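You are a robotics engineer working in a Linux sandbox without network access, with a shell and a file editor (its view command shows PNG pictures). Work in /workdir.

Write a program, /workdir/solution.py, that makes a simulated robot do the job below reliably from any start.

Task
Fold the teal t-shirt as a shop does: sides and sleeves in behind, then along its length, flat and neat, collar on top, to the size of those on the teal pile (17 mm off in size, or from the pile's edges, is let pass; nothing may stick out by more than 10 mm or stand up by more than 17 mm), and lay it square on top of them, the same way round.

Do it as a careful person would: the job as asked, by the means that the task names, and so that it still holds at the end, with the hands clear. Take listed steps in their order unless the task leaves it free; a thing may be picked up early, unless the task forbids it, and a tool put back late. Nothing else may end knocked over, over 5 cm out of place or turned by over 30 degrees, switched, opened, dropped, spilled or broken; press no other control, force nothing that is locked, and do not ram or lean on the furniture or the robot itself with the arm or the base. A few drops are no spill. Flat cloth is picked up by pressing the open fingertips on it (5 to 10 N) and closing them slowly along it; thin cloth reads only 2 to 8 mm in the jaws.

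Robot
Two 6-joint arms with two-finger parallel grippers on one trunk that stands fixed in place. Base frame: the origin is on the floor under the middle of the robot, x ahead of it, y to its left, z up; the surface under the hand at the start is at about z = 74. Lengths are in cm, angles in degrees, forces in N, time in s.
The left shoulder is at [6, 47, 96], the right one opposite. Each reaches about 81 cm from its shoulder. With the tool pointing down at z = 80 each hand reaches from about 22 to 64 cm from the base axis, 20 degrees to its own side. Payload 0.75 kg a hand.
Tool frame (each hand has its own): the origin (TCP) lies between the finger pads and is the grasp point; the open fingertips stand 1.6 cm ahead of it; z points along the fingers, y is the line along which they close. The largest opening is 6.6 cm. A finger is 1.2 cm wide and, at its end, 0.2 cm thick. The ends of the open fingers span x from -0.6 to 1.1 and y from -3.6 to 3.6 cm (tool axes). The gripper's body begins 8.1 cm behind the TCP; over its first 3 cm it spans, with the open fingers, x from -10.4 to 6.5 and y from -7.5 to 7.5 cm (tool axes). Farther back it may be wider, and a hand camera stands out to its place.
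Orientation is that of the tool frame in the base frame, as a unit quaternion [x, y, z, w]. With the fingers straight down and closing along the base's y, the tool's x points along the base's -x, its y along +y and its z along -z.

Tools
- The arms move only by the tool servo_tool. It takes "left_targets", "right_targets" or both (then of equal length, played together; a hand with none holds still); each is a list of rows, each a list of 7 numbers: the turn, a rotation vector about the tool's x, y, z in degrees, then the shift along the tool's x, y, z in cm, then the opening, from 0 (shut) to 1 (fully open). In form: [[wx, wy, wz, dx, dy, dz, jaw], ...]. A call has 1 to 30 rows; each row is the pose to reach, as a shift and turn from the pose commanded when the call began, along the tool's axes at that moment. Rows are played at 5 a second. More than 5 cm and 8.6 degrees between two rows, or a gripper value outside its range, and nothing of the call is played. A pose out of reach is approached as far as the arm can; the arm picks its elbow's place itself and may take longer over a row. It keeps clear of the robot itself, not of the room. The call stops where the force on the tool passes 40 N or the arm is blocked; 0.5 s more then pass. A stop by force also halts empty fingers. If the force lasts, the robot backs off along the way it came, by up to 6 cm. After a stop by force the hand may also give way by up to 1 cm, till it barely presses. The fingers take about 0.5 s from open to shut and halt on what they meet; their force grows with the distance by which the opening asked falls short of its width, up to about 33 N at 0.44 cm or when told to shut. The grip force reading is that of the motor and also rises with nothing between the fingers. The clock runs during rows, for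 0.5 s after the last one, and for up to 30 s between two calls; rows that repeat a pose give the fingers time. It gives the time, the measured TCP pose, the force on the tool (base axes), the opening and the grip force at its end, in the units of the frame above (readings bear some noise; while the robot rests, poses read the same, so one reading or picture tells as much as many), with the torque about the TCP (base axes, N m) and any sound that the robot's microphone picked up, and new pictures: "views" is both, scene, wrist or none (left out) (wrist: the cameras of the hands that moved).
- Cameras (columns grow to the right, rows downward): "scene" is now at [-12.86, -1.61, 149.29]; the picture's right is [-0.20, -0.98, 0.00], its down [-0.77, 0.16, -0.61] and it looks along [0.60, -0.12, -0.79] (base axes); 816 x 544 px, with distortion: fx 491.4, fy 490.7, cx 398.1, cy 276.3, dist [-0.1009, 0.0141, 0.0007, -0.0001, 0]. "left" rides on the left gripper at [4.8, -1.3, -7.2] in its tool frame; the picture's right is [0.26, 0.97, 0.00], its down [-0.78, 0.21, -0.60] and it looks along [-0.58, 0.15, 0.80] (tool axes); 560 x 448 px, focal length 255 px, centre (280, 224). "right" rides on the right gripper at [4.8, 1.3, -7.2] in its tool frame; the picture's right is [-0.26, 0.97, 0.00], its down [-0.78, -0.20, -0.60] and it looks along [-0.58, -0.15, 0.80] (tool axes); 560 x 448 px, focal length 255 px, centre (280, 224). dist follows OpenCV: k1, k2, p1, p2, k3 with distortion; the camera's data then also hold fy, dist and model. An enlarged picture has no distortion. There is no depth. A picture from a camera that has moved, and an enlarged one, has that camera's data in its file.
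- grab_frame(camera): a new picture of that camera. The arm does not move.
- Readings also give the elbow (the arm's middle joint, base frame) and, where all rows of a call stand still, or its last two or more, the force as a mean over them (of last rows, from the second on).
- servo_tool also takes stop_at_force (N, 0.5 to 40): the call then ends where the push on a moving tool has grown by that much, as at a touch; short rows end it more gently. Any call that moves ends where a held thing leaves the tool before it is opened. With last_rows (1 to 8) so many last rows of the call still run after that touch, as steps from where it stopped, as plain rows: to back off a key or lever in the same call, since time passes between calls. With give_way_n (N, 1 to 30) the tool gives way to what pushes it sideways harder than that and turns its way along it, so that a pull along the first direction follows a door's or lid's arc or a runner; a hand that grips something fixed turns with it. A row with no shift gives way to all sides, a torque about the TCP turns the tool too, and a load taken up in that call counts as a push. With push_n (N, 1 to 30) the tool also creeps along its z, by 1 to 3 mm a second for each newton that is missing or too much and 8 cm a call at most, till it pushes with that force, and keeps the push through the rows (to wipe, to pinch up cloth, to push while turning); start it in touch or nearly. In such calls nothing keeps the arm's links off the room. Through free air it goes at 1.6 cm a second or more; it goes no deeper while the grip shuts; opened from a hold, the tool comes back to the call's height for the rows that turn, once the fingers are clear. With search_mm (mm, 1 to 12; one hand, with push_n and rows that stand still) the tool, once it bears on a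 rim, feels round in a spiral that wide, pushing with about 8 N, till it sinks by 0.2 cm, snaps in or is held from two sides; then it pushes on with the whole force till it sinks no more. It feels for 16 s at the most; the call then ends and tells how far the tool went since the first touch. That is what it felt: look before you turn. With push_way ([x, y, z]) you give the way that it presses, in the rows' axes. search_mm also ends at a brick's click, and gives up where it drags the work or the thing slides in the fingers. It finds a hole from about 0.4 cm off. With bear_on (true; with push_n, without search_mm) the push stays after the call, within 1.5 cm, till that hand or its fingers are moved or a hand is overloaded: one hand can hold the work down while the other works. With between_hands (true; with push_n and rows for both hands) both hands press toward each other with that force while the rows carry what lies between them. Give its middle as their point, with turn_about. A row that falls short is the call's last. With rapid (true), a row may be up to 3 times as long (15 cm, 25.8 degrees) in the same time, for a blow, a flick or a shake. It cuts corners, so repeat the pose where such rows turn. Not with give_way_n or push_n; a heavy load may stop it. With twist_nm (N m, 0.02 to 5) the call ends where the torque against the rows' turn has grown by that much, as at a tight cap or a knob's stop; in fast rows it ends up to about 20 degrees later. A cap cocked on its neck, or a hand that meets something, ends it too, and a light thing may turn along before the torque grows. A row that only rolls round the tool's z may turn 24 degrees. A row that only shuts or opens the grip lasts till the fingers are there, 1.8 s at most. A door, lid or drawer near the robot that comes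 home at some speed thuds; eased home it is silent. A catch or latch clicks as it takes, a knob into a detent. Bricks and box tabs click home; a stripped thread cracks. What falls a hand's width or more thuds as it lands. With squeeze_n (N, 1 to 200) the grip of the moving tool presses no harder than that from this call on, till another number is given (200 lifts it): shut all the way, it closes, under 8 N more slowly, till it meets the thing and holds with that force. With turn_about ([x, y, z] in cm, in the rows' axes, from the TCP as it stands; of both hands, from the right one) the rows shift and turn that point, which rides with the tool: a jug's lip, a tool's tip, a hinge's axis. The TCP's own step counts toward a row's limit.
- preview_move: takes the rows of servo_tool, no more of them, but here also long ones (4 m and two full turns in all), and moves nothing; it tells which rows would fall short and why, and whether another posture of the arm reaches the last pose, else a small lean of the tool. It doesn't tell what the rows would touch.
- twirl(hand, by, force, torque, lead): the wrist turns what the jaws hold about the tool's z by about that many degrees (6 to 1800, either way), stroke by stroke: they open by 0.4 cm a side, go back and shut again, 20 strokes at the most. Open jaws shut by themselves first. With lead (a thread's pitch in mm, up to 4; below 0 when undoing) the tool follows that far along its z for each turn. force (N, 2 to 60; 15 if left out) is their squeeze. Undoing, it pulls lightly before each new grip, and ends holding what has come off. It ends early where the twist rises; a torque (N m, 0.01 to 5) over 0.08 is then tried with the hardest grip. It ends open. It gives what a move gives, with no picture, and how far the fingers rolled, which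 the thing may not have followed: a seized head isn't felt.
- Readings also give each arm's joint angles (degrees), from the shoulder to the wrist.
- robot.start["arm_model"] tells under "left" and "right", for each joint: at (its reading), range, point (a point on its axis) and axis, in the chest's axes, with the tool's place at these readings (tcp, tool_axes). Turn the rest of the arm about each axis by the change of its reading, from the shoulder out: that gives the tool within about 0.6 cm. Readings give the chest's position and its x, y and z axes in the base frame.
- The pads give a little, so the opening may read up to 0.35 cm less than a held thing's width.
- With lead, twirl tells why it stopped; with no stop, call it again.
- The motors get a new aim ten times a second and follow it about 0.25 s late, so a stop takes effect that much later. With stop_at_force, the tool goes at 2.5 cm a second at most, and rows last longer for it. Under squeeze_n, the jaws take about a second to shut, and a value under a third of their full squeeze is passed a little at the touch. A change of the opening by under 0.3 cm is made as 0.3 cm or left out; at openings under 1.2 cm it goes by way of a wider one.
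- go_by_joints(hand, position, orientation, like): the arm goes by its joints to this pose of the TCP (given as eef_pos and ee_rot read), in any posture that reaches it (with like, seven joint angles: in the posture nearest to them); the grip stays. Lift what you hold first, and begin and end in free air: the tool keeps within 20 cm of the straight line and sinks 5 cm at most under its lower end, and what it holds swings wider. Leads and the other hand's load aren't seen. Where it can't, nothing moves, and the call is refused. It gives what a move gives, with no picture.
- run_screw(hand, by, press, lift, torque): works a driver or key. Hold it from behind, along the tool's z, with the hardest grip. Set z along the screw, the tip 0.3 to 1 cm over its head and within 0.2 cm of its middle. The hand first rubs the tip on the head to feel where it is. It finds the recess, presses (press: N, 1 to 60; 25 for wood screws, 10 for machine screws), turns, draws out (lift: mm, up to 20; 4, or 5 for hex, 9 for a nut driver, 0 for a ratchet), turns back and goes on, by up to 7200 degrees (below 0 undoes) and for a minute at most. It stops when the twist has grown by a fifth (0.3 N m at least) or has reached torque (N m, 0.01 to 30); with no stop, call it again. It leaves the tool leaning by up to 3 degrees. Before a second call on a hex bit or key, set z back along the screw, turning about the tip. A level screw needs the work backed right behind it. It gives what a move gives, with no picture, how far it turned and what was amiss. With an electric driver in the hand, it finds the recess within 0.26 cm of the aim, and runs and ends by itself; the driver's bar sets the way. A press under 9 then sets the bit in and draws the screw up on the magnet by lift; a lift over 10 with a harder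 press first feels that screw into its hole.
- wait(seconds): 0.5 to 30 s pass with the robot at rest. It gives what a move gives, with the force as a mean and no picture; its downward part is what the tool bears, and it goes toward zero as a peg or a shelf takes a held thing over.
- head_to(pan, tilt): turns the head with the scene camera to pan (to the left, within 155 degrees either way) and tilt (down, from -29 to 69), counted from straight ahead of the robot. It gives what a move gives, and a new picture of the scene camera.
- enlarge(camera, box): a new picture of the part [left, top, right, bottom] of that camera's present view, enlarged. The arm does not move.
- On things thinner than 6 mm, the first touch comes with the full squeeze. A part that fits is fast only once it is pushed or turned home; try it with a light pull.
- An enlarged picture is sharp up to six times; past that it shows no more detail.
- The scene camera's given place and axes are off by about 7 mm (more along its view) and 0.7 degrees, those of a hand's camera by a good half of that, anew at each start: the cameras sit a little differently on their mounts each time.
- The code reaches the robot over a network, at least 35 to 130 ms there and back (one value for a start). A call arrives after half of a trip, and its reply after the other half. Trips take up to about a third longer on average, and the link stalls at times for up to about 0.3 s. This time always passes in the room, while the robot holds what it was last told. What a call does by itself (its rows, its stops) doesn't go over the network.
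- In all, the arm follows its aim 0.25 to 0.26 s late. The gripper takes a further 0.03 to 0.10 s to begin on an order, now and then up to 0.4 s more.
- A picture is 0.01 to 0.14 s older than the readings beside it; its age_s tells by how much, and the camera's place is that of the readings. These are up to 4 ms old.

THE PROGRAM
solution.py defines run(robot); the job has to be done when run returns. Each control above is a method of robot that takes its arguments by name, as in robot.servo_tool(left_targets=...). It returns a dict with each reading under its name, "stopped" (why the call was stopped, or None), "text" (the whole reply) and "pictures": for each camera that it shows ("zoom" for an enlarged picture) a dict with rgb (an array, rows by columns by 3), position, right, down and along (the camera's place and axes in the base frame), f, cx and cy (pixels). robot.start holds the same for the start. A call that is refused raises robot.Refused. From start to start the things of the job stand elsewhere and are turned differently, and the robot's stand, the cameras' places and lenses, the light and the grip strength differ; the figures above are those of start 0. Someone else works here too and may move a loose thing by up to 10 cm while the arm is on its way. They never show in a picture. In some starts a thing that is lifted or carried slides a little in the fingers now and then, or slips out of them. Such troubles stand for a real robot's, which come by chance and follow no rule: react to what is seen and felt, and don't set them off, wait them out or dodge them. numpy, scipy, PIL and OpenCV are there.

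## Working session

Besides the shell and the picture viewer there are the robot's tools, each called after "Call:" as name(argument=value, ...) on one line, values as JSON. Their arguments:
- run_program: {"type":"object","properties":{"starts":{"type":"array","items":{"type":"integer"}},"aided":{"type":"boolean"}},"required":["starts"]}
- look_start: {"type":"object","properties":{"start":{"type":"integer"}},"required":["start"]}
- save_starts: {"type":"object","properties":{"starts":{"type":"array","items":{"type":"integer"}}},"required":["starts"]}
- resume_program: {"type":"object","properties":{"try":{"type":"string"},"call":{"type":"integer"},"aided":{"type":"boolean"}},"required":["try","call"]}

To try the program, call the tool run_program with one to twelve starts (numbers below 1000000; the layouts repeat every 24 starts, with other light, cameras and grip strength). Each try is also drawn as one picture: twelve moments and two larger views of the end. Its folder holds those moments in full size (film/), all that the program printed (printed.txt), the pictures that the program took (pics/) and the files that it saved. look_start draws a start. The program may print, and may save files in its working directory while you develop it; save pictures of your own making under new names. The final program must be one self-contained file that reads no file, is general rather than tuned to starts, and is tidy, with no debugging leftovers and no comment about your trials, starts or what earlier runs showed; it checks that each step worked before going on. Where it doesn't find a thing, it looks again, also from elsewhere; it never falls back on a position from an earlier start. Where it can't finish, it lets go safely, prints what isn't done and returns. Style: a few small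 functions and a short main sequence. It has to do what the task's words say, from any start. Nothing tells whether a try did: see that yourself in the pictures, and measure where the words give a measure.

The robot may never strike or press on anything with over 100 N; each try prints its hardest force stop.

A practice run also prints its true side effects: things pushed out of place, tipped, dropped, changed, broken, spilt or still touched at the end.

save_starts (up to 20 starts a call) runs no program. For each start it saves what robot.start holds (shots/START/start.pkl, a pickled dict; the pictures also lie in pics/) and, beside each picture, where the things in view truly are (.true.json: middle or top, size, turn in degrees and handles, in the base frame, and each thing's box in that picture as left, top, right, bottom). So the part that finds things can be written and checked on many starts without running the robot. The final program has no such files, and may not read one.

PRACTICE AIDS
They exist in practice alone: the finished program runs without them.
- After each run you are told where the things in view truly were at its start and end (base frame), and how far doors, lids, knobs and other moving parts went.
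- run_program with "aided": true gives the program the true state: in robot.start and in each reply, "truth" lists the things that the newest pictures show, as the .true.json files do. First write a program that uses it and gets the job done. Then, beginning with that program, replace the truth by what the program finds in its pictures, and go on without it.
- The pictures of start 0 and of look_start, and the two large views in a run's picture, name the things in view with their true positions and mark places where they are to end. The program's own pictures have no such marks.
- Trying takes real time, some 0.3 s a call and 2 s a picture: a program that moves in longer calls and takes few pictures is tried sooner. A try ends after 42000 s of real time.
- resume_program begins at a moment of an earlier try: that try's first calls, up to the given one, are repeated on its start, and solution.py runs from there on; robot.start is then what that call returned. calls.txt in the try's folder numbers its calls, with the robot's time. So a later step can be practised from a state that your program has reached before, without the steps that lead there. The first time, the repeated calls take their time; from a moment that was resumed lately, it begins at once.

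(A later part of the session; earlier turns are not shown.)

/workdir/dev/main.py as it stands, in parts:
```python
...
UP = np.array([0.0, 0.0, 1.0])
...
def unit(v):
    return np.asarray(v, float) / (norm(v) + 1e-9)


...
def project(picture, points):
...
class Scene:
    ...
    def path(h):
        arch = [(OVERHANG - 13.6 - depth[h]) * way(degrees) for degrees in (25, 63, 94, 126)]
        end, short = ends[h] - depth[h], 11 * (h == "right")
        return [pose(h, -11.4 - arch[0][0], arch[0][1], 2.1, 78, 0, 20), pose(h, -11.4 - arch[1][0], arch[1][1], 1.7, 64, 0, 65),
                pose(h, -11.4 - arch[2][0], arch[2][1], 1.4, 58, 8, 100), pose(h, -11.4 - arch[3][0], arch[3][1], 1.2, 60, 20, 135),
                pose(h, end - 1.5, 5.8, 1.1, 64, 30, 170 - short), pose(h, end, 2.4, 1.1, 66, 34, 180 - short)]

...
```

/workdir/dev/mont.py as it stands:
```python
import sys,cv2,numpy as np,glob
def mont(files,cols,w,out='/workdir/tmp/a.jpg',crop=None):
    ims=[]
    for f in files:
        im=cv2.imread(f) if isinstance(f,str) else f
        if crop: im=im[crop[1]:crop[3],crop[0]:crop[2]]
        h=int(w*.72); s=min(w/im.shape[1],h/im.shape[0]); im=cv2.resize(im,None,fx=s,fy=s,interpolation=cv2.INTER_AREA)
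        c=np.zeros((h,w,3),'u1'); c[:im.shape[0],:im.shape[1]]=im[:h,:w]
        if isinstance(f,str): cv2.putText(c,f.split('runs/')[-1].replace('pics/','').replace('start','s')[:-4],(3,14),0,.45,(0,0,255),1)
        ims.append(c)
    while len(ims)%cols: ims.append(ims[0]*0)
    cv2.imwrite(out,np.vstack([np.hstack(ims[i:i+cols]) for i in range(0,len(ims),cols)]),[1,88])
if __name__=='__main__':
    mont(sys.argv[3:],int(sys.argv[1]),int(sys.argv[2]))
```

```bash
cd /workdir; ls runs/027_start65 runs/027_start62; python3 dev/mont.py 3 660 runs/027_start65/*z_*.png runs/027_start62/*z_*.png
```

```text
runs/027_start62:
01_cal.pkl
02_start.pkl
02_start.png
03_make_room.pkl
03_make_room.png
04_make_room.pkl
04_make_room.png
05_make_room.pkl
05_make_room.png
06_spread.pkl
06_spread.png
07_spread.pkl
07_spread.png
08_fold_sides.pkl
08_fold_sides.png
09_fold_sides.pkl
09_fold_sides.png
10_fold_sides.pkl
10_fold_sides.png
11_z_strip.pkl
11_z_strip.png
12_line_up.pkl
12_line_up.png
13_z_station.pkl
13_z_station.png
14_draw_hem_onto_pile.pkl
14_draw_hem_onto_pile.png
15_fold_collar_over.pkl
15_fold_collar_over.png
16_z_drawn.pkl
16_z_drawn.png
17_check_result.pkl
17_check_result.png
18_z_laid.pkl
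18_z_laid.png
19_check_result.pkl
19_check_result.png
20_z_laid.pkl
20_z_laid.png
calls.txt
film
film.png
log.txt
pics
printed.txt
solution.py

runs/027_start65:
01_cal.pkl
02_start.pkl
02_start.png
03_make_room.pkl
03_make_room.png
04_make_room.pkl
04_make_room.png
05_make_room.pkl
05_make_room.png
06_spread.pkl
06_spread.png
07_spread.pkl
07_spread.png
08_fold_sides.pkl
08_fold_sides.png
09_fold_sides.pkl
09_fold_sides.png
10_fold_sides.pkl
10_fold_sides.png
11_z_strip.pkl
11_z_strip.png
12_line_up.pkl
12_line_up.png
13_z_station.pkl
13_z_station.png
14_draw_hem_onto_pile.pkl
14_draw_hem_onto_pile.png
15_fold_collar_over.pkl
15_fold_collar_over.png
16_z_drawn.pkl
16_z_drawn.png
17_check_result.pkl
17_check_result.png
18_z_laid.pkl
18_z_laid.png
19_check_result.pkl
19_check_result.png
20_z_laid.pkl
20_z_laid.png
21_run.pkl
21_run.png
22_z_laid.pkl
22_z_laid.png
calls.txt
film
film.png
log.txt
pics
printed.txt
solution.py
```

View /workdir/tmp/a.jpg

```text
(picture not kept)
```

```bash
cd /workdir; for s in 67 71; do echo == $s; grep -v "^\[.*look" runs/027_start$s/log.txt | awk '/\] pile /{f=1} f' | head -24 | cut -c1-230; done
```

```text
== 67
[626|49] pile [ 43.91 -29.64] -11.1 off 6.58 [ 0.  14.   0.  -1.4]
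  t=52.2 | r [ 29.9 -24.6   7.6] e[0.3 0.2 0.9] lean9 F[1 1 3] T[-0.08  0.08  0.  ] o5.60 g0
  t=55.7 | r [ 48.1 -26.7   1.6] e[-0.2  0.8  1. ] lean22 F[-9 -1 10] T[ 0.35 -0.09  0.17] o5.58 g0
  t=56.4 | r [ 45.9 -25.5   1.6] e[ 1.3 -0.   1. ] lean22 F[8 1 9] T[ 0.31 -0.17 -0.11] o5.60 g0
  t=58.6 | r [ 24. -64.  38.] e[-0.1  0.1 -0.7] lean0 F[-2  0 -3] T[-0.04 -0.07  0.  ] o6.60 g0
[649|59] expect [ 56.99 -34.63] -30.7
[651|59]   pile? [ 54.85 -32.13] [-29.74 471.98   0.91]
[651|59]   pile? [41.93 21.08] [-26.32 414.87   0.78]
[651|59]   pile? [ 54.85 -32.13] [-29.74 471.98   0.91]
[656|59]   pile? [ 54.73 -31.82] [-29.33 466.8    0.91]
[656|59] pile [ 54.73 -31.82] -29.3 off 5.06 [180.   23.    0.   -2.7]
  t=62.5 | r [ 65.4 -42.8   7.6] e[-0.8 -0.1 -0.1] lean12 F[-8  0  0] T[0.03 0.16 0.04] o5.60 g0
  t=66.8 | r [ 38.7 -23.4   1.6] e[-0.  -0.  -0.3] lean22 F[ 6  1 -1] T[0.01 0.04 0.03] o5.60 g0
  t=67.5 | r [ 38.7 -25.9   1.6] e[-0.1  0.3 -0.6] lean22 F[ 4  1 -3] T[-0.04 -0.11  0.  ] o5.60 g0
  t=69.7 | r [ 24. -64.  38.] e[-0.   0.8 -0.9] lean0 F[-2  2 -4] T[-0.07 -0.16 -0.01] o6.60 g0
[679|70] expect [ 43.36 -11.82] -91.4
[684|70]   pile? [42.52 -9.65] [-88.35 486.08   0.89]
[684|70]   pile? [41.95 21.04] [-116.21  414.96    0.78]
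[684|70]   pile? [42.52 -9.65] [-88.35 486.08   0.89]
[689|70]   pile? [42.58 -9.38] [-88.35 483.05   0.89]
[689|70]   pile? [42.03 21.21] [-116.33  413.56    0.78]
[689|70]   pile? [42.58 -9.38] [-88.35 483.04   0.89]
[694|70]   pile? [42.64 -9.93] [-88.9  491.31   0.89]
[694|70]   pile? [41.94 20.79] [-115.87  417.21    0.78]
== 71
[678|50] pile [ 41.9  -23.51] -29.7 off 5.02 [ 0.   14.    0.15 -0.6 ]
  t=52.6 | r [ 30.5 -13.9   7.6] e[0.1 0.5 1. ] lean12 F[0 1 1] T[-0.09  0.04  0.  ] o5.59 g0
  t=55.2 | r [ 44.8 -23.7   1.6] e[-0.3  1.1  0.9] lean22 F[-6 -1 10] T[-0.14  0.28 -0.13] o5.59 g1
  t=56.0 | r [ 42.8 -22.2   1.6] e[0.9 0.4 0.9] lean22 F[ 3 -1  5] T[-0.03  0.11  0.14] o5.59 g0
  t=58.2 | r [ 24. -64.  38.] e[-0.4  0.2 -0.8] lean0 F[-3  2 -3] T[ 0.   -0.03  0.01] o6.60 g0
[697|58] expect [ 52.34 -33.07] -38.1
[699|58]   pile? [ 50.04 -29.33] [-37.96 496.89   0.89]
[699|58]   pile? [42.62 20.19] [-51.77 377.55   0.74]
[699|58]   pile? [ 50.04 -29.33] [-37.96 496.89   0.89]
[705|58]   pile? [ 49.83 -29.52] [-36.87 489.4    0.9 ]
[705|58]   pile? [42.54 19.86] [-51.89 373.     0.74]
[705|58]   pile? [ 49.83 -29.52] [-36.87 489.4    0.9 ]
[711|58]   pile? [ 49.97 -29.37] [-37.48 504.11   0.89]
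[711|58]   pile? [42.62 20.49] [-51.82 383.58   0.74]
[711|58]   pile? [ 49.97 -29.37] [-37.48 504.11   0.89]
[711|58] TROUBLE the pile cannot be made out
[717|58]   pile? [ 50.04 -29.37] [-37.87 497.14   0.89]
[717|58]   pile? [42.6  20.21] [-51.82 377.87   0.74]
  t=66.0 | l [35.6 19.9  8.3] e[0.3 0.2 0.7] lean0 F[-1  2  2] T[ 0.1   0.09 -0.02] o4.58 g0
  t=67.2 | l [35.6 19.9  2.1] e[ 0.5 -0.1  0.7] lean0 F[ 1 -1  1] T[ 0.11  0.06 -0.01] o4.58 g0
  t=68.2 | l [35.1 20.  -0.8] e[ 0.8 -0.4  1.2] lean0 F[ 1  1 14] T[-0.06  0.31 -0.08] o4.55 g0
  t=73.8 | l [35.1 20.  -0.8] e[ 0.6 -0.7  1.2] lean0 F[ 0  0 14] T[-0.03  0.07  0.  ] o0.69 g12
  t=74.7 | l [35.6 19.9  2.8] e[-0.5  0.4 -1.2] lean0 F[-2  0 -4] T[-0.11 -0.11  0.  ] o0.62 g10
  t=78.7 | l [62. 50. 54.] e[-0.2  0.4 -0.2] lean55 F[-8  0 -9] T[ 0.02 -0.09 -0.08] o0.51 g24
```

```bash
cd /workdir; ls runs/027_start67/pics | head -60; sed -n 1,60p runs/027_start67/calls.txt | cut -c1-150
```

```text
000_left.json
000_left.png
000_right.json
000_right.png
000_scene.json
000_scene.png
002_scene.json
002_scene.png
004_zoom.json
004_zoom.png
007_zoom.json
007_zoom.png
009_zoom.json
009_zoom.png
012_zoom.json
012_zoom.png
016_zoom.json
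016_zoom.png
018_zoom.json
018_zoom.png
021_zoom.json
021_zoom.png
023_zoom.json
023_zoom.png
024_zoom.json
024_zoom.png
037_zoom.json
037_zoom.png
038_zoom.json
038_zoom.png
045_zoom.json
045_zoom.png
046_scene.json
046_scene.png
047_zoom.json
047_zoom.png
053_scene.json
053_scene.png
054_zoom.json
054_zoom.png
055_scene.json
055_scene.png
056_zoom.json
056_zoom.png
057_scene.json
057_scene.png
058_zoom.json
058_zoom.png
059_scene.json
059_scene.png
060_zoom.json
060_zoom.png
085_zoom.json
085_zoom.png
110_zoom.json
110_zoom.png
123_zoom.json
123_zoom.png
124_zoom.json
124_zoom.png
1 2.2 s servo_tool
2 3.5 s head_to
3 6.3 s servo_tool
4 6.4 s enlarge
5 9.2 s servo_tool
6 9.2 s enlarge
7 11.9 s servo_tool
8 12.0 s enlarge
9 14.4 s servo_tool
10 14.5 s enlarge
11 16.9 s servo_tool
12 21.3 s servo_tool
13 21.4 s enlarge
14 24.3 s servo_tool
15 24.3 s enlarge
16 26.8 s servo_tool
17 26.9 s enlarge
18 28.7 s servo_tool
19 28.9 s enlarge
20 29.2 s enlarge
21 32.1 s servo_tool
22 33.3 s servo_tool
23 34.3 s servo_tool
24 35.9 s servo_tool
25 36.9 s servo_tool
26 40.8 s servo_tool
27 44.8 s servo_tool
28 46.8 s servo_tool
29 49.3 s servo_tool
30 49.4 s enlarge
31 49.7 s enlarge
32 52.2 s servo_tool
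33 55.7 s servo_tool
34 56.4 s servo_tool
35 58.6 s servo_tool
36 58.7 s enlarge
37 60.1 s head_to
38 60.1 s enlarge
39 62.5 s servo_tool
40 66.8 s servo_tool
41 67.5 s servo_tool
42 69.7 s servo_tool
43 71.1 s head_to
44 71.2 s enlarge
45 72.7 s head_to
46 72.7 s enlarge
47 74.4 s head_to
48 74.5 s enlarge
49 76.0 s head_to
50 76.0 s enlarge
51 79.3 s servo_tool
52 80.5 s servo_tool
53 81.5 s servo_tool
54 82.5 s servo_tool
55 83.5 s servo_tool
56 85.1 s servo_tool
57 86.2 s servo_tool
58 87.4 s servo_tool
59 88.4 s servo_tool
60 89.4 s servo_tool
```

```bash
cd /workdir; python3 -c "
import pickle
for f in ['runs/027_start65/20_z_laid.pkl','runs/027_start65/11_z_strip.pkl']:
    a=pickle.load(open(f,'rb')); print(a[1:])
"; grep -v "pile?" runs/027_start65/log.txt | awk '/\] strip /{f=1} f' | cut -c1-260 | head -90
```

```text
({'name': 'teal t-shirt', 'centre': [38.7, -9.1, 78.8], 'corners': [[27.7, -0.1, 79.4], [31.0, -21.7, 79.0], [53.5, -15.7, 74.1], [48.3, 0.9, 77.8]], 'top_z': 81.9, 'own_corners': [[46.6, -15.6, 79.0], [35.2, -15.2, 78.8], [33.2, -8.3, 79.1], [49.8, -16.2, 74.1]], 'lies_open': 0.36, 'neck': [38.9, -21.8, 79.2]}, array([ 38.14788818, -10.20015049]), np.float64(-88.26429665088654), None)
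({'name': 'teal t-shirt', 'centre': [40.5, 19.8, 74.8], 'corners': [[29.7, -1.5, 74.4], [45.9, -3.4, 75.4], [51.8, 36.2, 75.6], [34.7, 39.9, 75.9]], 'top_z': 77.8, 'own_corners': [[44.5, -1.6, 74.9], [35.7, -0.9, 74.6], [46.0, 27.5, 74.7], [39.4, 30.7, 76.1]], 'lies_open': 0.53, 'neck': [43.4, 39.5, 74.2]}, array([ 39.12505341, -21.32961655]), np.float64(-84.40065479278564), None)
[3325|187] strip [42.91 40.61] [83.42 43.05 19.07  1.12] True [ 8.6  9.4  9.6  9.8  9.9 10.  10.   9.8  9.7  9.6  9.3  8.7  8.5  8.5] [11.  10.4  9.7  9.7  9.5  9.6  9.6  9.5  9.4  9.4  9.3  9.2  8.9  9.1]
  t=193.1 | l [42.5 37.   8.3] e[ 0.  -0.1  0. ] lean0 F[1 0 3] T[0.02 0.11 0.01] o3.30 g0 | r [38.6  2.8  8.8] e[-0.1 -0.7 -1.2] lean30 F[-3 -4  0] T[-0.12  0.1   0.05] o3.30 g0
  t=194.3 | l [42.5 37.   2.1] e[-0.  -0.2 -0. ] lean0 F[1 0 2] T[0.02 0.11 0.02] o3.30 g0 | r [38.6  2.8  2.6] e[ 0.  -0.3 -0.4] lean30 F[0 0 2] T[-0.1   0.08  0.09] o3.30 g0
  t=195.3 | l [42.5 37.3  0. ] e[-0.1 -0.3  0.2] lean0 F[0 0 9] T[0.1  0.32 0.02] o3.32 g0 | r [38.5  3.1  0.6] e[ 0.1 -0.3  0.3] lean30 F[-3 -6 12] T[-0.12  0.25  0.09] o3.30 g0
  t=197.0 | l [38.4 48.1  0. ] e[ 0.5 -0.5  0.2] lean0 F[ 4 -4 15] T[0.02 0.42 0.07] o3.28 g0 | r [38.2 13.5  0.6] e[ 0.4 -0.2  0.4] lean31 F[-5 -8  9] T[0.05 0.1  0.02] o3.30 g0
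  t=198.2 | l [38.5 47.5  7. ] e[-0.9 -0.1 -1.6] lean0 F[ 0  0 -4] T[-0.02 -0.14  0.02] o3.30 g0 | r [38.5 13.1  7.6] e[-0.6 -0.8 -3.9] lean31 F[ 3  5 -3] T[ 0.12 -0.04 -0.05] o3.30 g0
  t=201.5 | l [24. 64. 38.] e[ 0.1 -0.3 -0.6] lean0 F[-2 -2 -4] T[ 0.06 -0.13 -0.05] o6.59 g0 | r [ 24. -64.  38.] e[ 0.1  0.1 -0.3] lean0 F[-2  2 -3] T[-0.04 -0.11 -0.02] o6.59 g0
[3462|202] look 12_line_up area 804 top_z 77.7
[3462|202] strip [39.21 51.08] [88.51 43.17 18.99  0.95] True [ 8.6  9.4  9.6  9.8 10.  10.   9.9  9.8  9.7  9.6  9.3  8.9  8.5  8.5] [10.9 10.2  9.5  9.5  9.3  9.5  9.5  9.4  9.4  9.3  9.3  9.3  9.3  9.3]
[3464|202] pile [ 39.13 -21.33] -84.4 off 0.72 None
[3466|202] pile [ 39.14 -21.33] -84.4 off 7.59 [180.   11.    0.   -0.6]
  t=205.4 | r [ 39.6 -36.1   7.6] e[-0.3 -0.1  0.4] lean22 F[1 1 3] T[0.   0.11 0.06] o5.61 g0
  t=208.0 | r [ 37.5 -22.    1.6] e[ 0.  -0.6  0.1] lean22 F[-2 -4  7] T[ 0.05 -0.01 -0.03] o5.61 g0
  t=208.7 | r [ 37.5 -24.5   1.6] e[-0.3 -0.1 -0.7] lean22 F[ 2  2 -1] T[-0.05 -0.07 -0.03] o5.61 g0
  t=211.5 | r [ 24. -64.  38.] e[-0.1  0.3 -0.6] lean0 F[-2  2 -3] T[-0.03 -0.11  0.02] o6.59 g0
[3496|212] expect [ 38.7  -10.34] -91.0
[3498|212] pile [ 38.15 -10.2 ] -88.3 off 0.75 None
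[3500|212] 13_z_station TRUE 77.7 [[8.0, -18.3], [-9.0, -17.4], [-11.9, -57.4], [5.3, -60.1]] [ -3.28 -60.43] [[-7.4, -19.1], [2.0, -19.1], [-6.6, -48.3], [0.1, -50.9]]
  t=215.4 | l [47.3 10.3  8.6] e[ 0.1  0.4 -0.1] lean16 F[1 0 2] T[ 0.11  0.06 -0.05] o4.81 g0 | r [29.9 10.7  8.6] e[-0.2  0.1 -0.6] lean16 F[-2 -4  1] T[-0.11  0.04  0.  ] o4.81 g0
  t=216.6 | l [47.3 10.3  2.4] e[ 0.1  0.3 -0.4] lean16 F[ 1 -1  2] T[ 0.08  0.12 -0.07] o4.81 g0 | r [29.9 10.7  2.4] e[-0.2  0.1 -0.5] lean16 F[0 2 1] T[-0.09  0.04  0.  ] o4.81 g0
  t=217.6 | l [47.2 10.   0.6] e[-0.   0.4 -0. ] lean16 F[-3  4  8] T[ 0.1   0.26 -0.08] o4.81 g0 | r [30.2 10.6  0.4] e[-0.1  0.2  0.3] lean16 F[-2 -3  9] T[-0.21 -0.12 -0.02] o4.79 g0
  t=219.0 | l [44.6  9.9  0.5] e[ 0.6  0.2 -0.1] lean16 F[ 7 -3 10] T[ 0.1   0.1  -0.02] o0.48 g5 | r [33.1 10.3  0.4] e[-0.5  0.4  0.3] lean16 F[-6 -8  9] T[ 0.08 -0.05 -0.04] o0.59 g6
  t=220.5 | l [44.9 10.3  3. ] e[-0.9  0.6 -2.4] lean16 F[ 1 -2 -3] T[-0.09 -0.13  0.05] o0.27 g34 | r [32.3 10.7  3. ] e[-0.1 -0.6 -2.2] lean16 F[1 2 0] T[-0.02  0.01  0.01] o0.29 g32
[3612|220] held at {'left': array([  5.79, -40.05]), 'right': array([ -5.95, -41.17])}
  t=223.2 | l [45.5 -5.1  8.7] e[-0.4  0.6 -0.8] lean26 F[-5  7  0] T[ 0.13  0.1  -0.07] o0.27 g33 | r [31.4 -5.6  8.7] e[-0.4 -0.5 -1.8] lean18 F[ 3  5 -1] T[-0.11  0.1  -0.05] o0.29 g33
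[3688|223] look 14_draw_hem_onto_pile area 846 top_z 83.4
[3688|223] tail off 0.6089400906499165
  t=225.2 | l [ 45.8 -13.    5.8] e[-0.1  0.5 -0.7] lean41 F[-5  8  4] T[ 0.14  0.09 -0.12] o0.27 g33 | r [ 31.6 -13.7   5.8] e[-0.3 -0.1 -0.9] lean18 F[2 4 3] T[-0.11  0.1  -0.02] o0.29 g33
  t=225.9 | l [ 45.8 -13.5   6.5] e[-0.1  0.4 -1.1] lean42 F[-3  6  3] T[ 0.13  0.05 -0.09] o0.27 g33 | r [ 31.9 -13.7   6.7] e[-0.6 -0.6 -1.6] lean18 F[ 0  1 -3] T[ 0.09 -0.09 -0.05] o0.29 g33
  t=228.2 | l [ 48.8 -13.3  13.5] e[-0.6  0.6 -4.8] lean49 F[ 2 -4 -4] T[-0.05  0.01  0.05] o2.96 g0 | r [ 28.9 -13.8  13.7] e[-0.4 -0.5 -1.6] lean18 F[ 0  0 -4] T[ 0.12 -0.06  0.  ] o2.98 g0
  t=231.4 | l [24. 64. 38.] e[ 0.3 -0.5 -0.5] lean0 F[-2 -2 -3] T[ 0.04 -0.14  0.02] o6.57 g0 | r [ 24. -64.  38.] e[-0.1 -0.3 -0.3] lean0 F[-2  2 -3] T[-0.1  -0.07  0.02] o6.59 g0
[3839|231] look 15_fold_collar_over area 961 top_z 80.4
[3841|231] 16_z_drawn TRUE 80.4 [[8.9, -34.2], [7.9, 6.2], [-8.5, 6.3], [-7.8, -33.7]] [  0.37 -35.43] [[-7.3, 5.8], [3.0, 5.1], [-4.1, -23.5], [2.9, -25.3]]
[3841|231] yoke [  0.52 -36.38] -0.4396360025382222 1.0
[3841|231] depth {'left': np.float64(7.75), 'right': np.float64(6.25)}
  t=235.6 | l [45.7 18.6  8.5] e[ 0.  -0.  -0.1] lean1 F[ 2 -1  2] T[0.05 0.1  0.  ] o4.77 g0 | r [27.6 20.   9.2] e[-0.2 -0.4 -1.2] lean36 F[-3 -8  0] T[-0.14  0.02  0.05] o4.79 g0
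  t=236.8 | l [45.7 18.6  2.3] e[ 0.  -0.  -0.1] lean1 F[1 0 2] T[0.08 0.16 0.05] o4.77 g0 | r [27.6 20.   3. ] e[-0.2 -0.2 -0.8] lean36 F[-2 -2  1] T[-0.09  0.05  0.04] o4.79 g0
  t=237.7 | l [45.7 18.6  0.2] e[ 0.1 -0.   0.4] lean1 F[0 0 8] T[ 0.09  0.32 -0.01] o4.79 g0 | r [27.8 20.2  1.1] e[-0.2 -0.   0.1] lean36 F[-4 -8  9] T[-0.16 -0.1  -0.04] o4.79 g0
  t=239.2 | l [43.2 18.5  0.2] e[ 0.6 -0.   0.3] lean1 F[ 7 -4 13] T[0.1  0.1  0.04] o0.38 g32 | r [31.  19.7  1. ] e[-0.6  0.3  0.2] lean38 F[-2 -2  7] T[-0.05  0.04  0.03] o0.42 g6
  t=240.2 | l [43.4 18.6  3.2] e[-0.5  0.6 -2.1] lean1 F[ 3 -3 -2] T[-0.08 -0.13  0.01] o0.38 g33 | r [30.  19.8  3.2] e[ 0.1 -0.3 -2. ] lean38 F[4 9 1] T[ 0.17 -0.06 -0.05] o0.42 g6
[4009|240] held at {'left': array([ 6.15, -7.17]), 'right': array([-6.58, -6.57])}
  t=246.8 | l [ 46.6 -15.4   6.6] e[-0.2  0.7 -1. ] lean48 F[-5  8  3] T[ 0.16  0.13 -0.11] o0.34 g33 | r [ 30.1 -16.7   6.6] e[-0.2 -0.  -0.1] lean41 F[0 0 1] T[-0.1  -0.01 -0.02] o0.40 g5
  t=247.8 | l [ 46.8 -16.1   7.6] e[-0.3  0.5 -1.4] lean50 F[-5  7  2] T[ 0.14  0.12 -0.06] o0.34 g33 | r [ 30.3 -16.6   6.7] e[-0.3 -0.2 -0.3] lean41 F[-2 -3  2] T[ 0.01 -0.02 -0.01] o0.40 g5
  t=249.8 | l [ 49.4 -16.   14.6] e[-0.7  0.3 -4.2] lean57 F[ 5 -6 -2] T[-0.1  -0.07  0.04] o2.94 g0 | r [ 27.7 -16.7  13.7] e[-0.3 -0.5 -1.6] lean41 F[-1 -1 -2] T[ 0.14 -0.03  0.09] o2.98 g0
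  t=252.8 | l [24. 64. 38.] e[ 0.1 -0.1  0.1] lean0 F[-2 -2 -4] T[ 0.08 -0.16  0.02] o6.59 g0 | r [ 24. -64.  38.] e[ 0.   0.2 -0.5] lean0 F[-2  2 -4] T[-0.13 -0.06  0.  ] o6.59 g0
[4395|253] look 17_check_result area 568 top_z 82.0
[4398|253] 18_z_laid TRUE 82.0 [[10.0, -10.1], [7.6, 11.6], [-14.9, 6.3], [-10.7, -10.5]] [-0.3  11.71] [[-8.2, 5.9], [3.2, 4.8], [4.9, -2.1], [-11.2, 6.4]]
  t=256.4 | r [30.9 -1.1 13.4] e[ 0.2 -0.4  0. ] lean0 F[1 1 2] T[-0.1   0.08 -0.01] o2.69 g0
  t=257.6 | r [30.9 -1.1  7.2] e[-0.  -0.3 -0.3] lean0 F[2 1 1] T[-0.12  0.08 -0.04] o2.69 g0
  t=258.5 | r [30.9 -0.8  5.1] e[-0.  -0.5 -0. ] lean0 F[-1 -2  5] T[-0.15  0.13 -0.01] o2.69 g0
  t=259.3 | r [30.9 -0.8  4.6] e[ 0.  -0.3  0.3] lean0 F[-1 -4  9] T[-0.23  0.11 -0.01] o2.69 g0
  t=260.8 | r [30.9 -0.8 10.6] e[-0.3 -0.9 -2.7] lean0 F[ 0 -1 -2] T[ 0.15 -0.02  0.02] o2.69 g0
  t=262.3 | r [44.9 -0.7 13.4] e[-0.4 -0.5 -1.1] lean11 F[-5 -7 -2] T[-0.13  0.05  0.02] o2.69 g0
  t=263.4 | r [44.9 -0.7  7.2] e[-0.1 -0.2 -0.5] lean10 F[2 1 3] T[-0.15  0.1   0.  ] o2.69 g0
  t=264.4 | r [44.9 -0.5  5.1] e[-0.1 -0.4 -0.1] lean10 F[-1 -2  5] T[-0.16  0.13  0.03] o2.69 g0
  t=265.7 | r [44.9 -0.5  4.6] e[ 0.1 -0.2  0.3] lean10 F[ -7 -10   9] T[0. 0. 0.] o2.62 g1
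  t=266.7 | r [44.9 -0.5 10.6] e[-0.6 -0.8 -3.5] lean11 F[ 0  0 -3] T[ 0.09 -0.07  0.  ] o2.58 g0
  t=269.5 | r [ 24. -64.  38.] e[ 0.3  0.4 -0.3] lean0 F[-2  2 -4] T[-0.05 -0.15  0.  ] o6.59 g0
[4688|270] look 19_check_result area 559 top_z 81.9
[4691|270] 20_z_laid TRUE 81.9 [[10.1, -10.4], [7.5, 11.3], [-15.2, 6.0], [-10.5, -10.8]] [-0.4  11.62] [[-8.3, 5.7], [3.1, 4.9], [4.9, -2.0], [-11.5, 6.4]]
[4692|270] pile [ 38.79 -10.42] -90.0 off 6.19 [ 0.  23.   0.   2.7]
  t=273.5 | r [34.5  4.3  7.6] e[-0.3 -0.4 -0. ] lean10 F[-4 -9 -1] T[-0.04  0.01 -0.01] o5.59 g0
  t=277.8 | r [ 38.3 -28.5   1.6] e[-0.7 -0.4 -1.2] lean22 F[ 2  4 -2] T[-0.03  0.04 -0.08] o5.59 g0
  t=278.5 | r [ 36.1 -27.3   1.6] e[-0.4 -0.7 -1.2] lean22 F[ 3  2 -4] T[ 0.12 -0.02  0.03] o5.59 g0
  t=282.1 | r [ 24. -64.  38.] e[ 0.   0.4 -0.3] lean0 F[-2  2 -4] T[-0.13 -0.08  0.01] o6.59 g0
[4835|282] expect [ 50.65 -30.12] -27.9
[4838|282] pile [ 51.09 -27.98] -26.6 off 1.55 [180.     4.     0.15   2.7 ]
  t=284.7 | r [ 65.4 -32.3   7.6] e[-0.6 -0.2 -0.9] lean15 F[-9 -2  0] T[0.02 0.16 0.  ] o5.59 g0
  t=287.0 | r [ 59.5 -26.7   1.6] e[ 0.1 -0.6 -1.2] lean13 F[12  0  5] T[-0.19 -0.08  0.04] o5.59 g0
  t=287.8 | r [ 61.9 -27.4   1.6] e[-1.3  0.4 -1.1] lean12 F[-5  1 12] T[-0.46  0.57 -0.33] o5.65 g3
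  t=290.2 | r [ 24. -64.  38.] e[ 0.4 -0.  -1. ] lean0 F[ 0  0 -3] T[-0.05 -0.16  0.  ] o6.59 g0
[4901|290] expect [ 47.58 -25.97] -15.8
[4902|290] pile [ 45.44 -24.63] -13.3 off 0.82 None
[4904|290] look 21_run area 626 top_z 81.9
[4906|290] 22_z_laid TRUE 81.9 [[11.0, -10.8], [10.0, 10.9], [-13.0, 7.6], [-9.8, -9.7]] [ 2.22 11.78] [[-6.1, 6.5], [5.1, 4.8], [6.4, -2.3], [-9.6, 7.4]]
```

```bash
cd /workdir; cat > dev/calview.py <<'E'
import sys,pickle,glob,cv2,numpy as np
sys.path.insert(0,'/workdir/dev')
src=open('/workdir/dev/main.py').read(); G={'log':lambda*a:None,'dump':lambda*a:None}; exec(src,G)
rows=[]
for d in sys.argv[1:]:
    sights,err,mis=pickle.load(open(glob.glob(d+'/*_cal.pkl')[0],'rb'))
    print(d,len(sights),np.round(err,1)); print('  ',np.round(mis[:-12].reshape(-1,4)*0.2,1).tolist())
    row=[]
    for hand,tips,pic,found in sights:
        im=pic['rgb'][...,::-1].copy()
        for p in G['project'](pic,tips): cv2.circle(im,tuple(np.int32(p)),6,(255,0,0),2)
        for p in found: cv2.circle(im,tuple(np.int32(p)),6,(0,0,255),2)
        row.append(cv2.resize(im,(280,200)))
    row+= [np.zeros((200,280,3),np.uint8)]*(7-len(row)); rows.append(np.hstack(row[:7]))
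cv2.imwrite('/workdir/tmp/a.jpg',np.vstack(rows))
E
python3 dev/calview.py runs/027_start{62,63,64,65,66,67,68,69,70,71,73,74} | cut -c1-330; python3 dev/calview.py runs/027_start{63,64,66,70,73,74,62} >/dev/null
```

```text
runs/027_start62 7 [ 0.4 -1.  -0.2 -0.7 -1.6 -0.4  0.1  0.4  0.2 -0.1 -0.5 -0.4]
   [[0.2, 0.2, 0.1, 0.1], [-0.4, 0.1, -0.4, 0.0], [0.0, 0.0, 0.0, -0.0], [-0.1, -4.7, 0.4, -0.0], [-0.8, -1.9, -1.0, -2.3], [0.2, 0.1, 0.2, 0.2], [0.0, 0.0, 0.1, 0.1]]
runs/027_start63 7 [-3.6  0.9 -0.2  1.8  6.8 -0.2  0.2  0.1  0.2 -0.1  0.  -0.1]
   [[0.2, 0.4, 0.1, 0.1], [-0.8, -4.8, -0.1, -4.5], [0.1, 1.1, 0.2, 1.0], [-0.0, -0.1, -0.1, -0.2], [0.0, 0.1, -0.0, -0.2], [2.2, -4.9, -0.1, 1.1], [-0.0, 0.1, -0.1, -0.0]]
runs/027_start64 7 [ 0.6  2.8 -1.8  2.3 -0.5  4.3  0.5 -0.5 -0.3 -2.1  3.9  0.4]
   [[0.0, 1.0, -0.4, 0.9], [0.4, 0.1, 0.1, -0.0], [0.2, -0.3, -0.1, -0.5], [0.0, 0.1, -1.1, -4.0], [1.6, -0.4, 1.1, -0.2], [-1.3, -0.1, -1.8, -0.0], [0.5, 1.4, -0.3, 1.1]]
runs/027_start65 7 [ 0.2 -0.4 -0.1 -2.1 -0.   1.1 -0.1 -0.2  0.   0.1  0.1  0. ]
   [[0.3, 0.5, -0.2, 0.1], [0.2, 0.2, -0.0, -0.2], [0.1, 0.2, -0.0, -0.3], [-0.0, -0.0, -0.6, -1.7], [0.1, 0.3, 0.0, -0.2], [-0.1, 0.1, -0.0, -0.2], [-0.1, 0.2, 0.1, -0.1]]
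runs/027_start66 7 [ 0.7  1.4  0.1  1.6 -0.7 -0.5 -0.2  0.1 -0.2  0.2 -0.   0.1]
   [[-0.2, 0.0, -0.1, 0.1], [0.0, -0.0, 0.1, 0.1], [-0.3, 0.2, -0.3, 0.2], [1.7, -2.1, 1.3, -1.5], [-0.0, -0.3, 0.0, 0.1], [0.1, -0.2, 0.0, -0.0], [-0.0, 0.2, -0.2, 0.3]]
runs/027_start67 7 [ 0.8 -0.1 -0.1 -0.3  0.3 -1.  -0.1  0.5  0.   0.2 -0.6 -0.1]
   [[0.0, 0.0, -0.0, -0.2], [0.0, 0.1, -0.1, -0.1], [-0.0, 0.1, 0.0, -0.0], [0.0, 0.1, 0.1, -0.1], [-0.2, 0.3, -0.0, 0.0], [-0.0, 0.1, 0.1, -0.1], [-0.0, -0.1, 0.2, -0.2]]
runs/027_start68 7 [ 0.4 -0.4 -0.9 -0.9 -0.1 -1.2  0.   0.3  0.2  0.  -0.5 -0.4]
   [[0.3, 0.2, 0.1, -0.1], [-0.2, 0.3, -0.3, 0.0], [-0.1, 0.1, -0.2, -0.2], [0.1, 0.1, 0.1, -0.4], [-1.4, -0.1, -0.7, -0.1], [0.3, 0.3, 0.4, -0.0], [-0.1, 0.2, 0.2, -0.1]]
runs/027_start69 7 [ 0.2  0.7 -1.1 -0.2 -0.4 -0.7  0.3  0.5  0.3 -0.3 -0.6 -0.4]
   [[0.1, -0.2, 0.5, 0.1], [-0.4, -0.1, -0.2, 0.3], [-0.2, -0.2, -0.1, 0.1], [0.2, -0.0, 0.2, 0.2], [-1.4, -1.5, -1.8, -0.6], [0.2, 0.2, 0.2, 0.3], [0.0, -0.0, 0.0, 0.1]]
runs/027_start70 7 [ 1.4  2.4 -1.   2.9 -1.   2.5  0.4 -0.5 -0.2 -1.7  2.3  0.3]
   [[-0.2, 0.5, -0.1, 0.8], [0.1, -0.1, 0.1, 0.2], [0.1, -0.4, 0.0, -0.1], [0.1, 0.1, -0.8, -6.0], [0.9, -0.9, 0.3, -4.5], [-0.7, -0.0, -1.1, -0.0], [0.3, 1.0, -0.1, 0.7]]
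runs/027_start71 7 [-0.9 -1.1 -0.1 -1.3 -0.6 -0.8 -0.1 -0.3 -0.1  0.1  0.2 -0. ]
   [[0.1, 0.0, -0.0, 0.1], [0.0, -0.1, -0.1, -0.2], [0.6, 0.1, 0.5, 0.1], [-1.6, -1.9, -1.8, 0.2], [-0.2, -0.0, 0.4, 0.1], [-0.2, 0.0, -0.2, 0.2], [0.0, 0.0, 2.1, -2.6]]
runs/027_start73 7 [ -0.6  -5.9  -0.8 -10.2   1.2   1.    0.4   0.1   0.6  -0.4  -0.2  -0.3]
   [[1.1, 0.4, 0.7, 0.5], [-0.7, -0.0, -1.2, -0.2], [1.1, -0.0, 1.0, -0.2], [-1.9, -5.9, -1.5, 2.4], [-0.1, -4.7, -0.7, -3.4], [-0.0, 0.8, 0.1, 1.1], [0.1, -0.2, 0.2, 0.3]]
runs/027_start74 7 [-0.5 -0.1 -0.1 -1.  -0.3  1.2 -0.2 -1.2 -0.   0.1  0.5  0.1]
   [[0.0, 0.1, -0.0, 0.5], [0.1, -0.2, -0.1, 0.0], [1.0, 0.0, 0.8, 0.3], [-0.8, -1.0, -1.6, -3.3], [0.0, 0.1, 0.5, -0.6], [-0.1, -0.1, -0.2, -0.1], [0.1, 0.3, -0.0, 0.1]]
```

View /workdir/tmp/a.jpg

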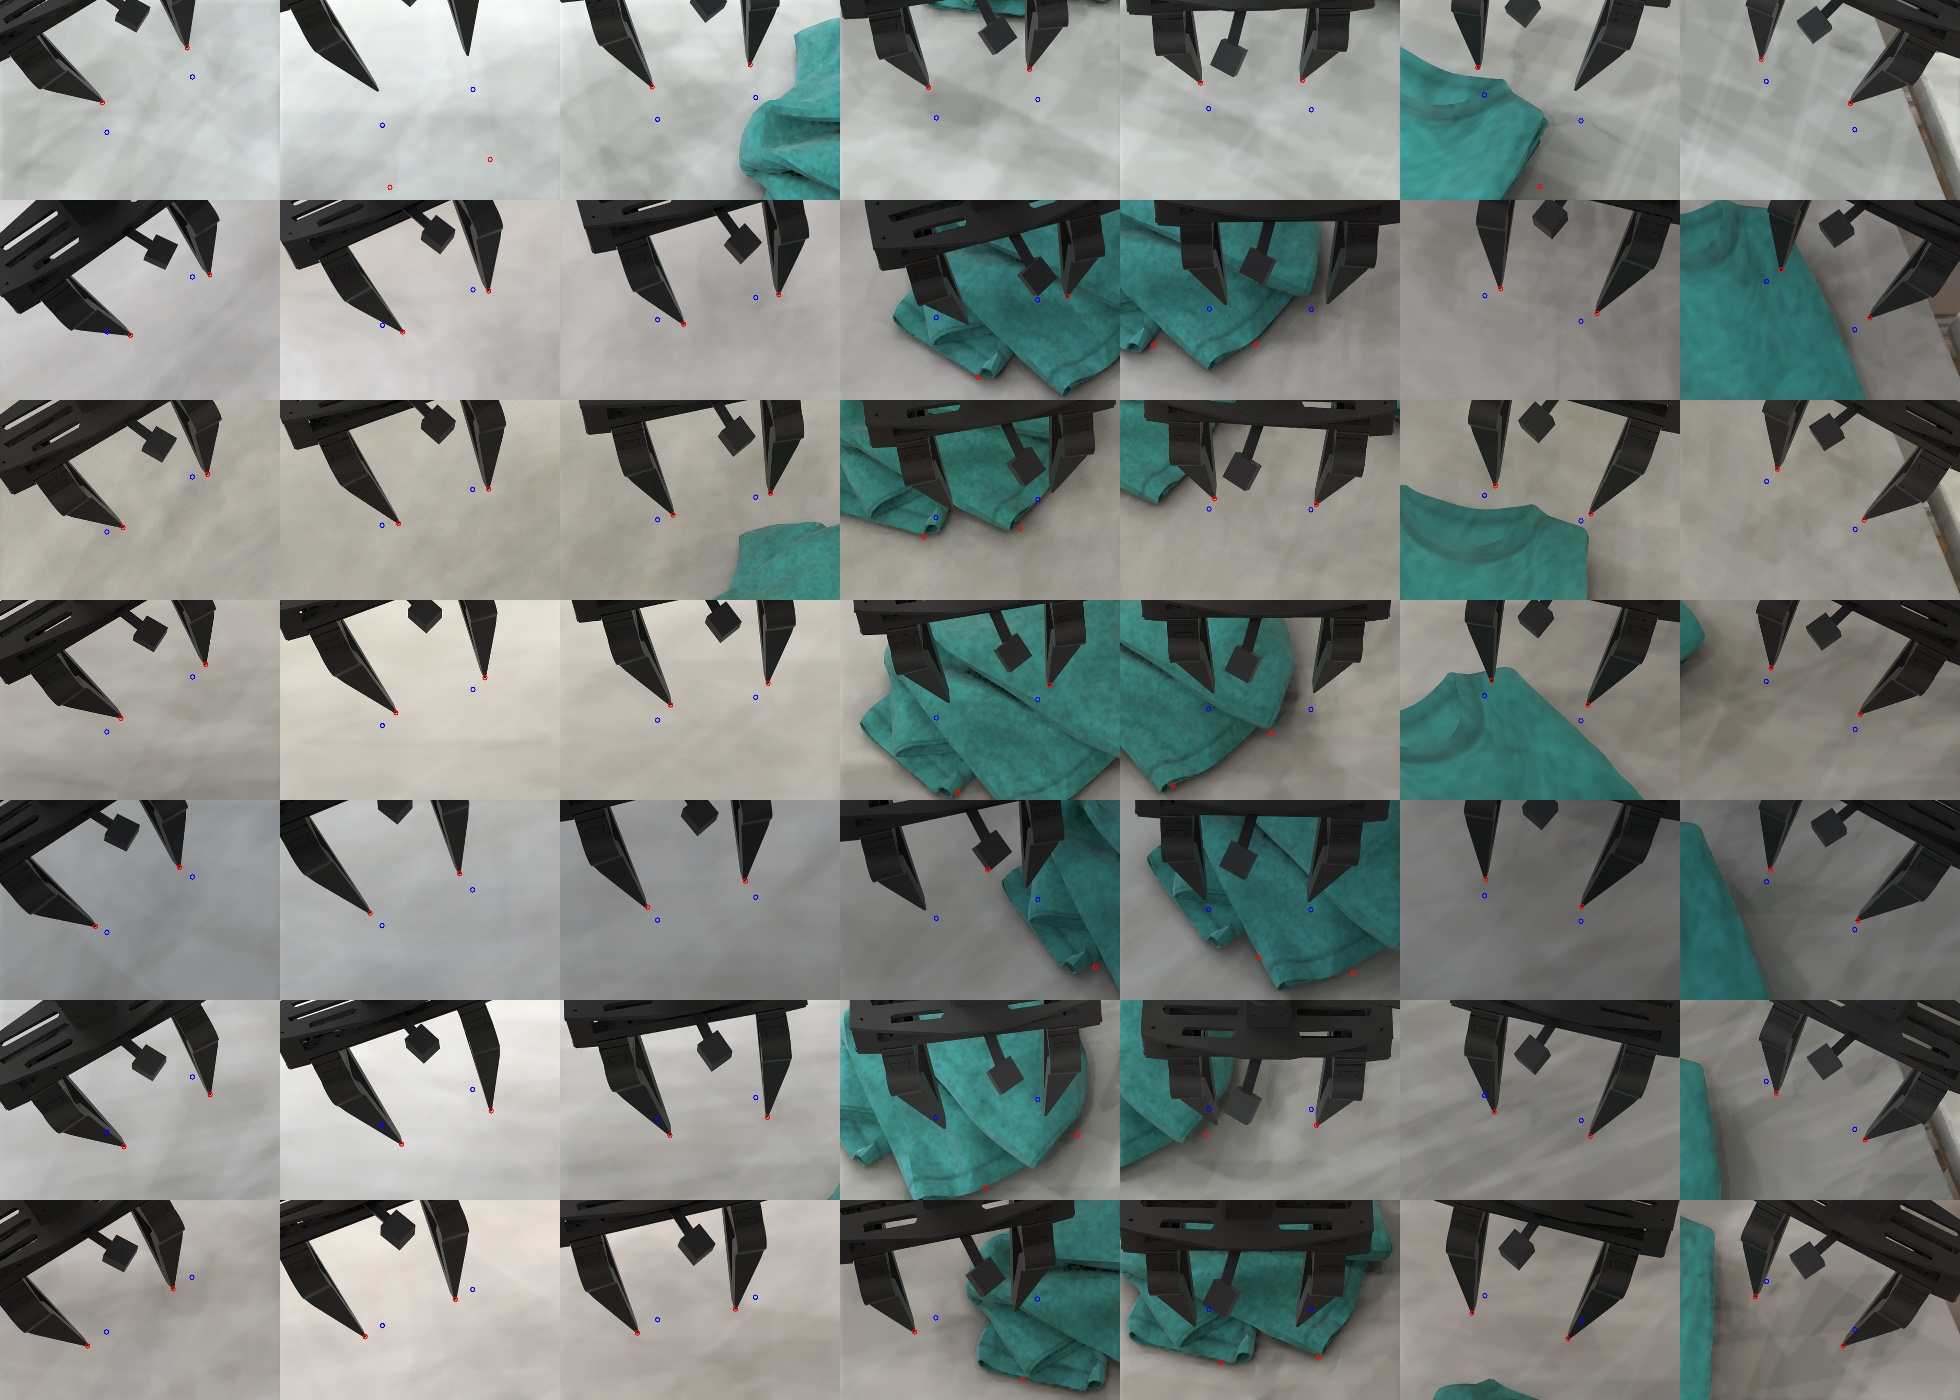

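```bash
cd /workdir; cat > dev/wedge.py <<'E'
import sys,pickle,glob,cv2,numpy as np
src=open('/workdir/dev/main.py').read(); G={'log':lambda*a:None,'dump':lambda*a:None}; exec(src,G); globals().update(G)
from scipy.optimize import minimize
S=[]
for d in sorted(glob.glob('/workdir/runs/027_*')):
    sights,err,mis=pickle.load(open(glob.glob(d+'/*_cal.pkl')[0],'rb'))
    for i,(hand,tips,pic,found) in enumerate(sights):
        y=unit(tips[1]-tips[0]); z=-UP; z=unit(z-y*(z@y)); R=np.array([np.cross(y,z),y,z]).T
        S.append((d[-2:],i,hand,tips.mean(0)-0.9*R[:,0],R,pic,found,tips))
def sil(pic,p,R,W,ss=1):
    m=np.zeros(pic['rgb'].shape[:2],np.uint8)
    for side in (-1,1):
        cv2.fillConvexPoly(m,cv2.convexHull(np.int32(project(pic,p+(W*[1,side,1])@R.T)*16)),255,cv2.LINE_AA,4)
    return m/255.
def W(v): return np.array([(v[0],3.3,0),(v[1],3.3,0),(v[0],3.3+v[2],0),(v[1],3.3+v[2],0),(v[3],3.3,-3),(v[4],3.3,-3),(v[3],3.3+v[5],-3),(v[4],3.3+v[5],-3)])
if __name__=='__main__':
    rows=[]
    for k in (0,1,2,6,19,20,35,36,37,38,39,40):
        s=S[k]; d,i,hand,p,R,pic,found,tips=s; sh=(found-project(pic,tips)).mean(0)
        pic2=dict(pic,cx=pic['cx']+sh[0],cy=pic['cy']+sh[1]); m=sil(pic2,p,R,W([-0.3,0.9,0.2,-0.7,1.4,1.1]))
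        im=np.uint8(np.clip(pic['rgb'][...,::-1]*1.6,0,255)).copy(); cv2.drawContours(im,cv2.findContours(np.uint8(m>.5),0,1)[0],-1,(0,0,255),1); rows.append(cv2.resize(im,(640,440))); print(pic['rgb'].shape,pic['f'])
    cv2.imwrite('/workdir/tmp/a.jpg',np.vstack([np.hstack(rows[i:i+3]) for i in range(0,12,3)]))
E
python3 dev/wedge.py
```

```text
(542, 816, 3) 3060.0
(542, 816, 3) 3773.6
(542, 816, 3) 3872.6
(542, 816, 3) 3239.0
(542, 816, 3) 3908.7
(542, 816, 3) 3240.0
(542, 816, 3) 3059.3
(542, 816, 3) 3755.2
(542, 816, 3) 3871.4
(542, 816, 3) 3472.8
(542, 816, 3) 3411.7
(542, 816, 3) 3910.4
```

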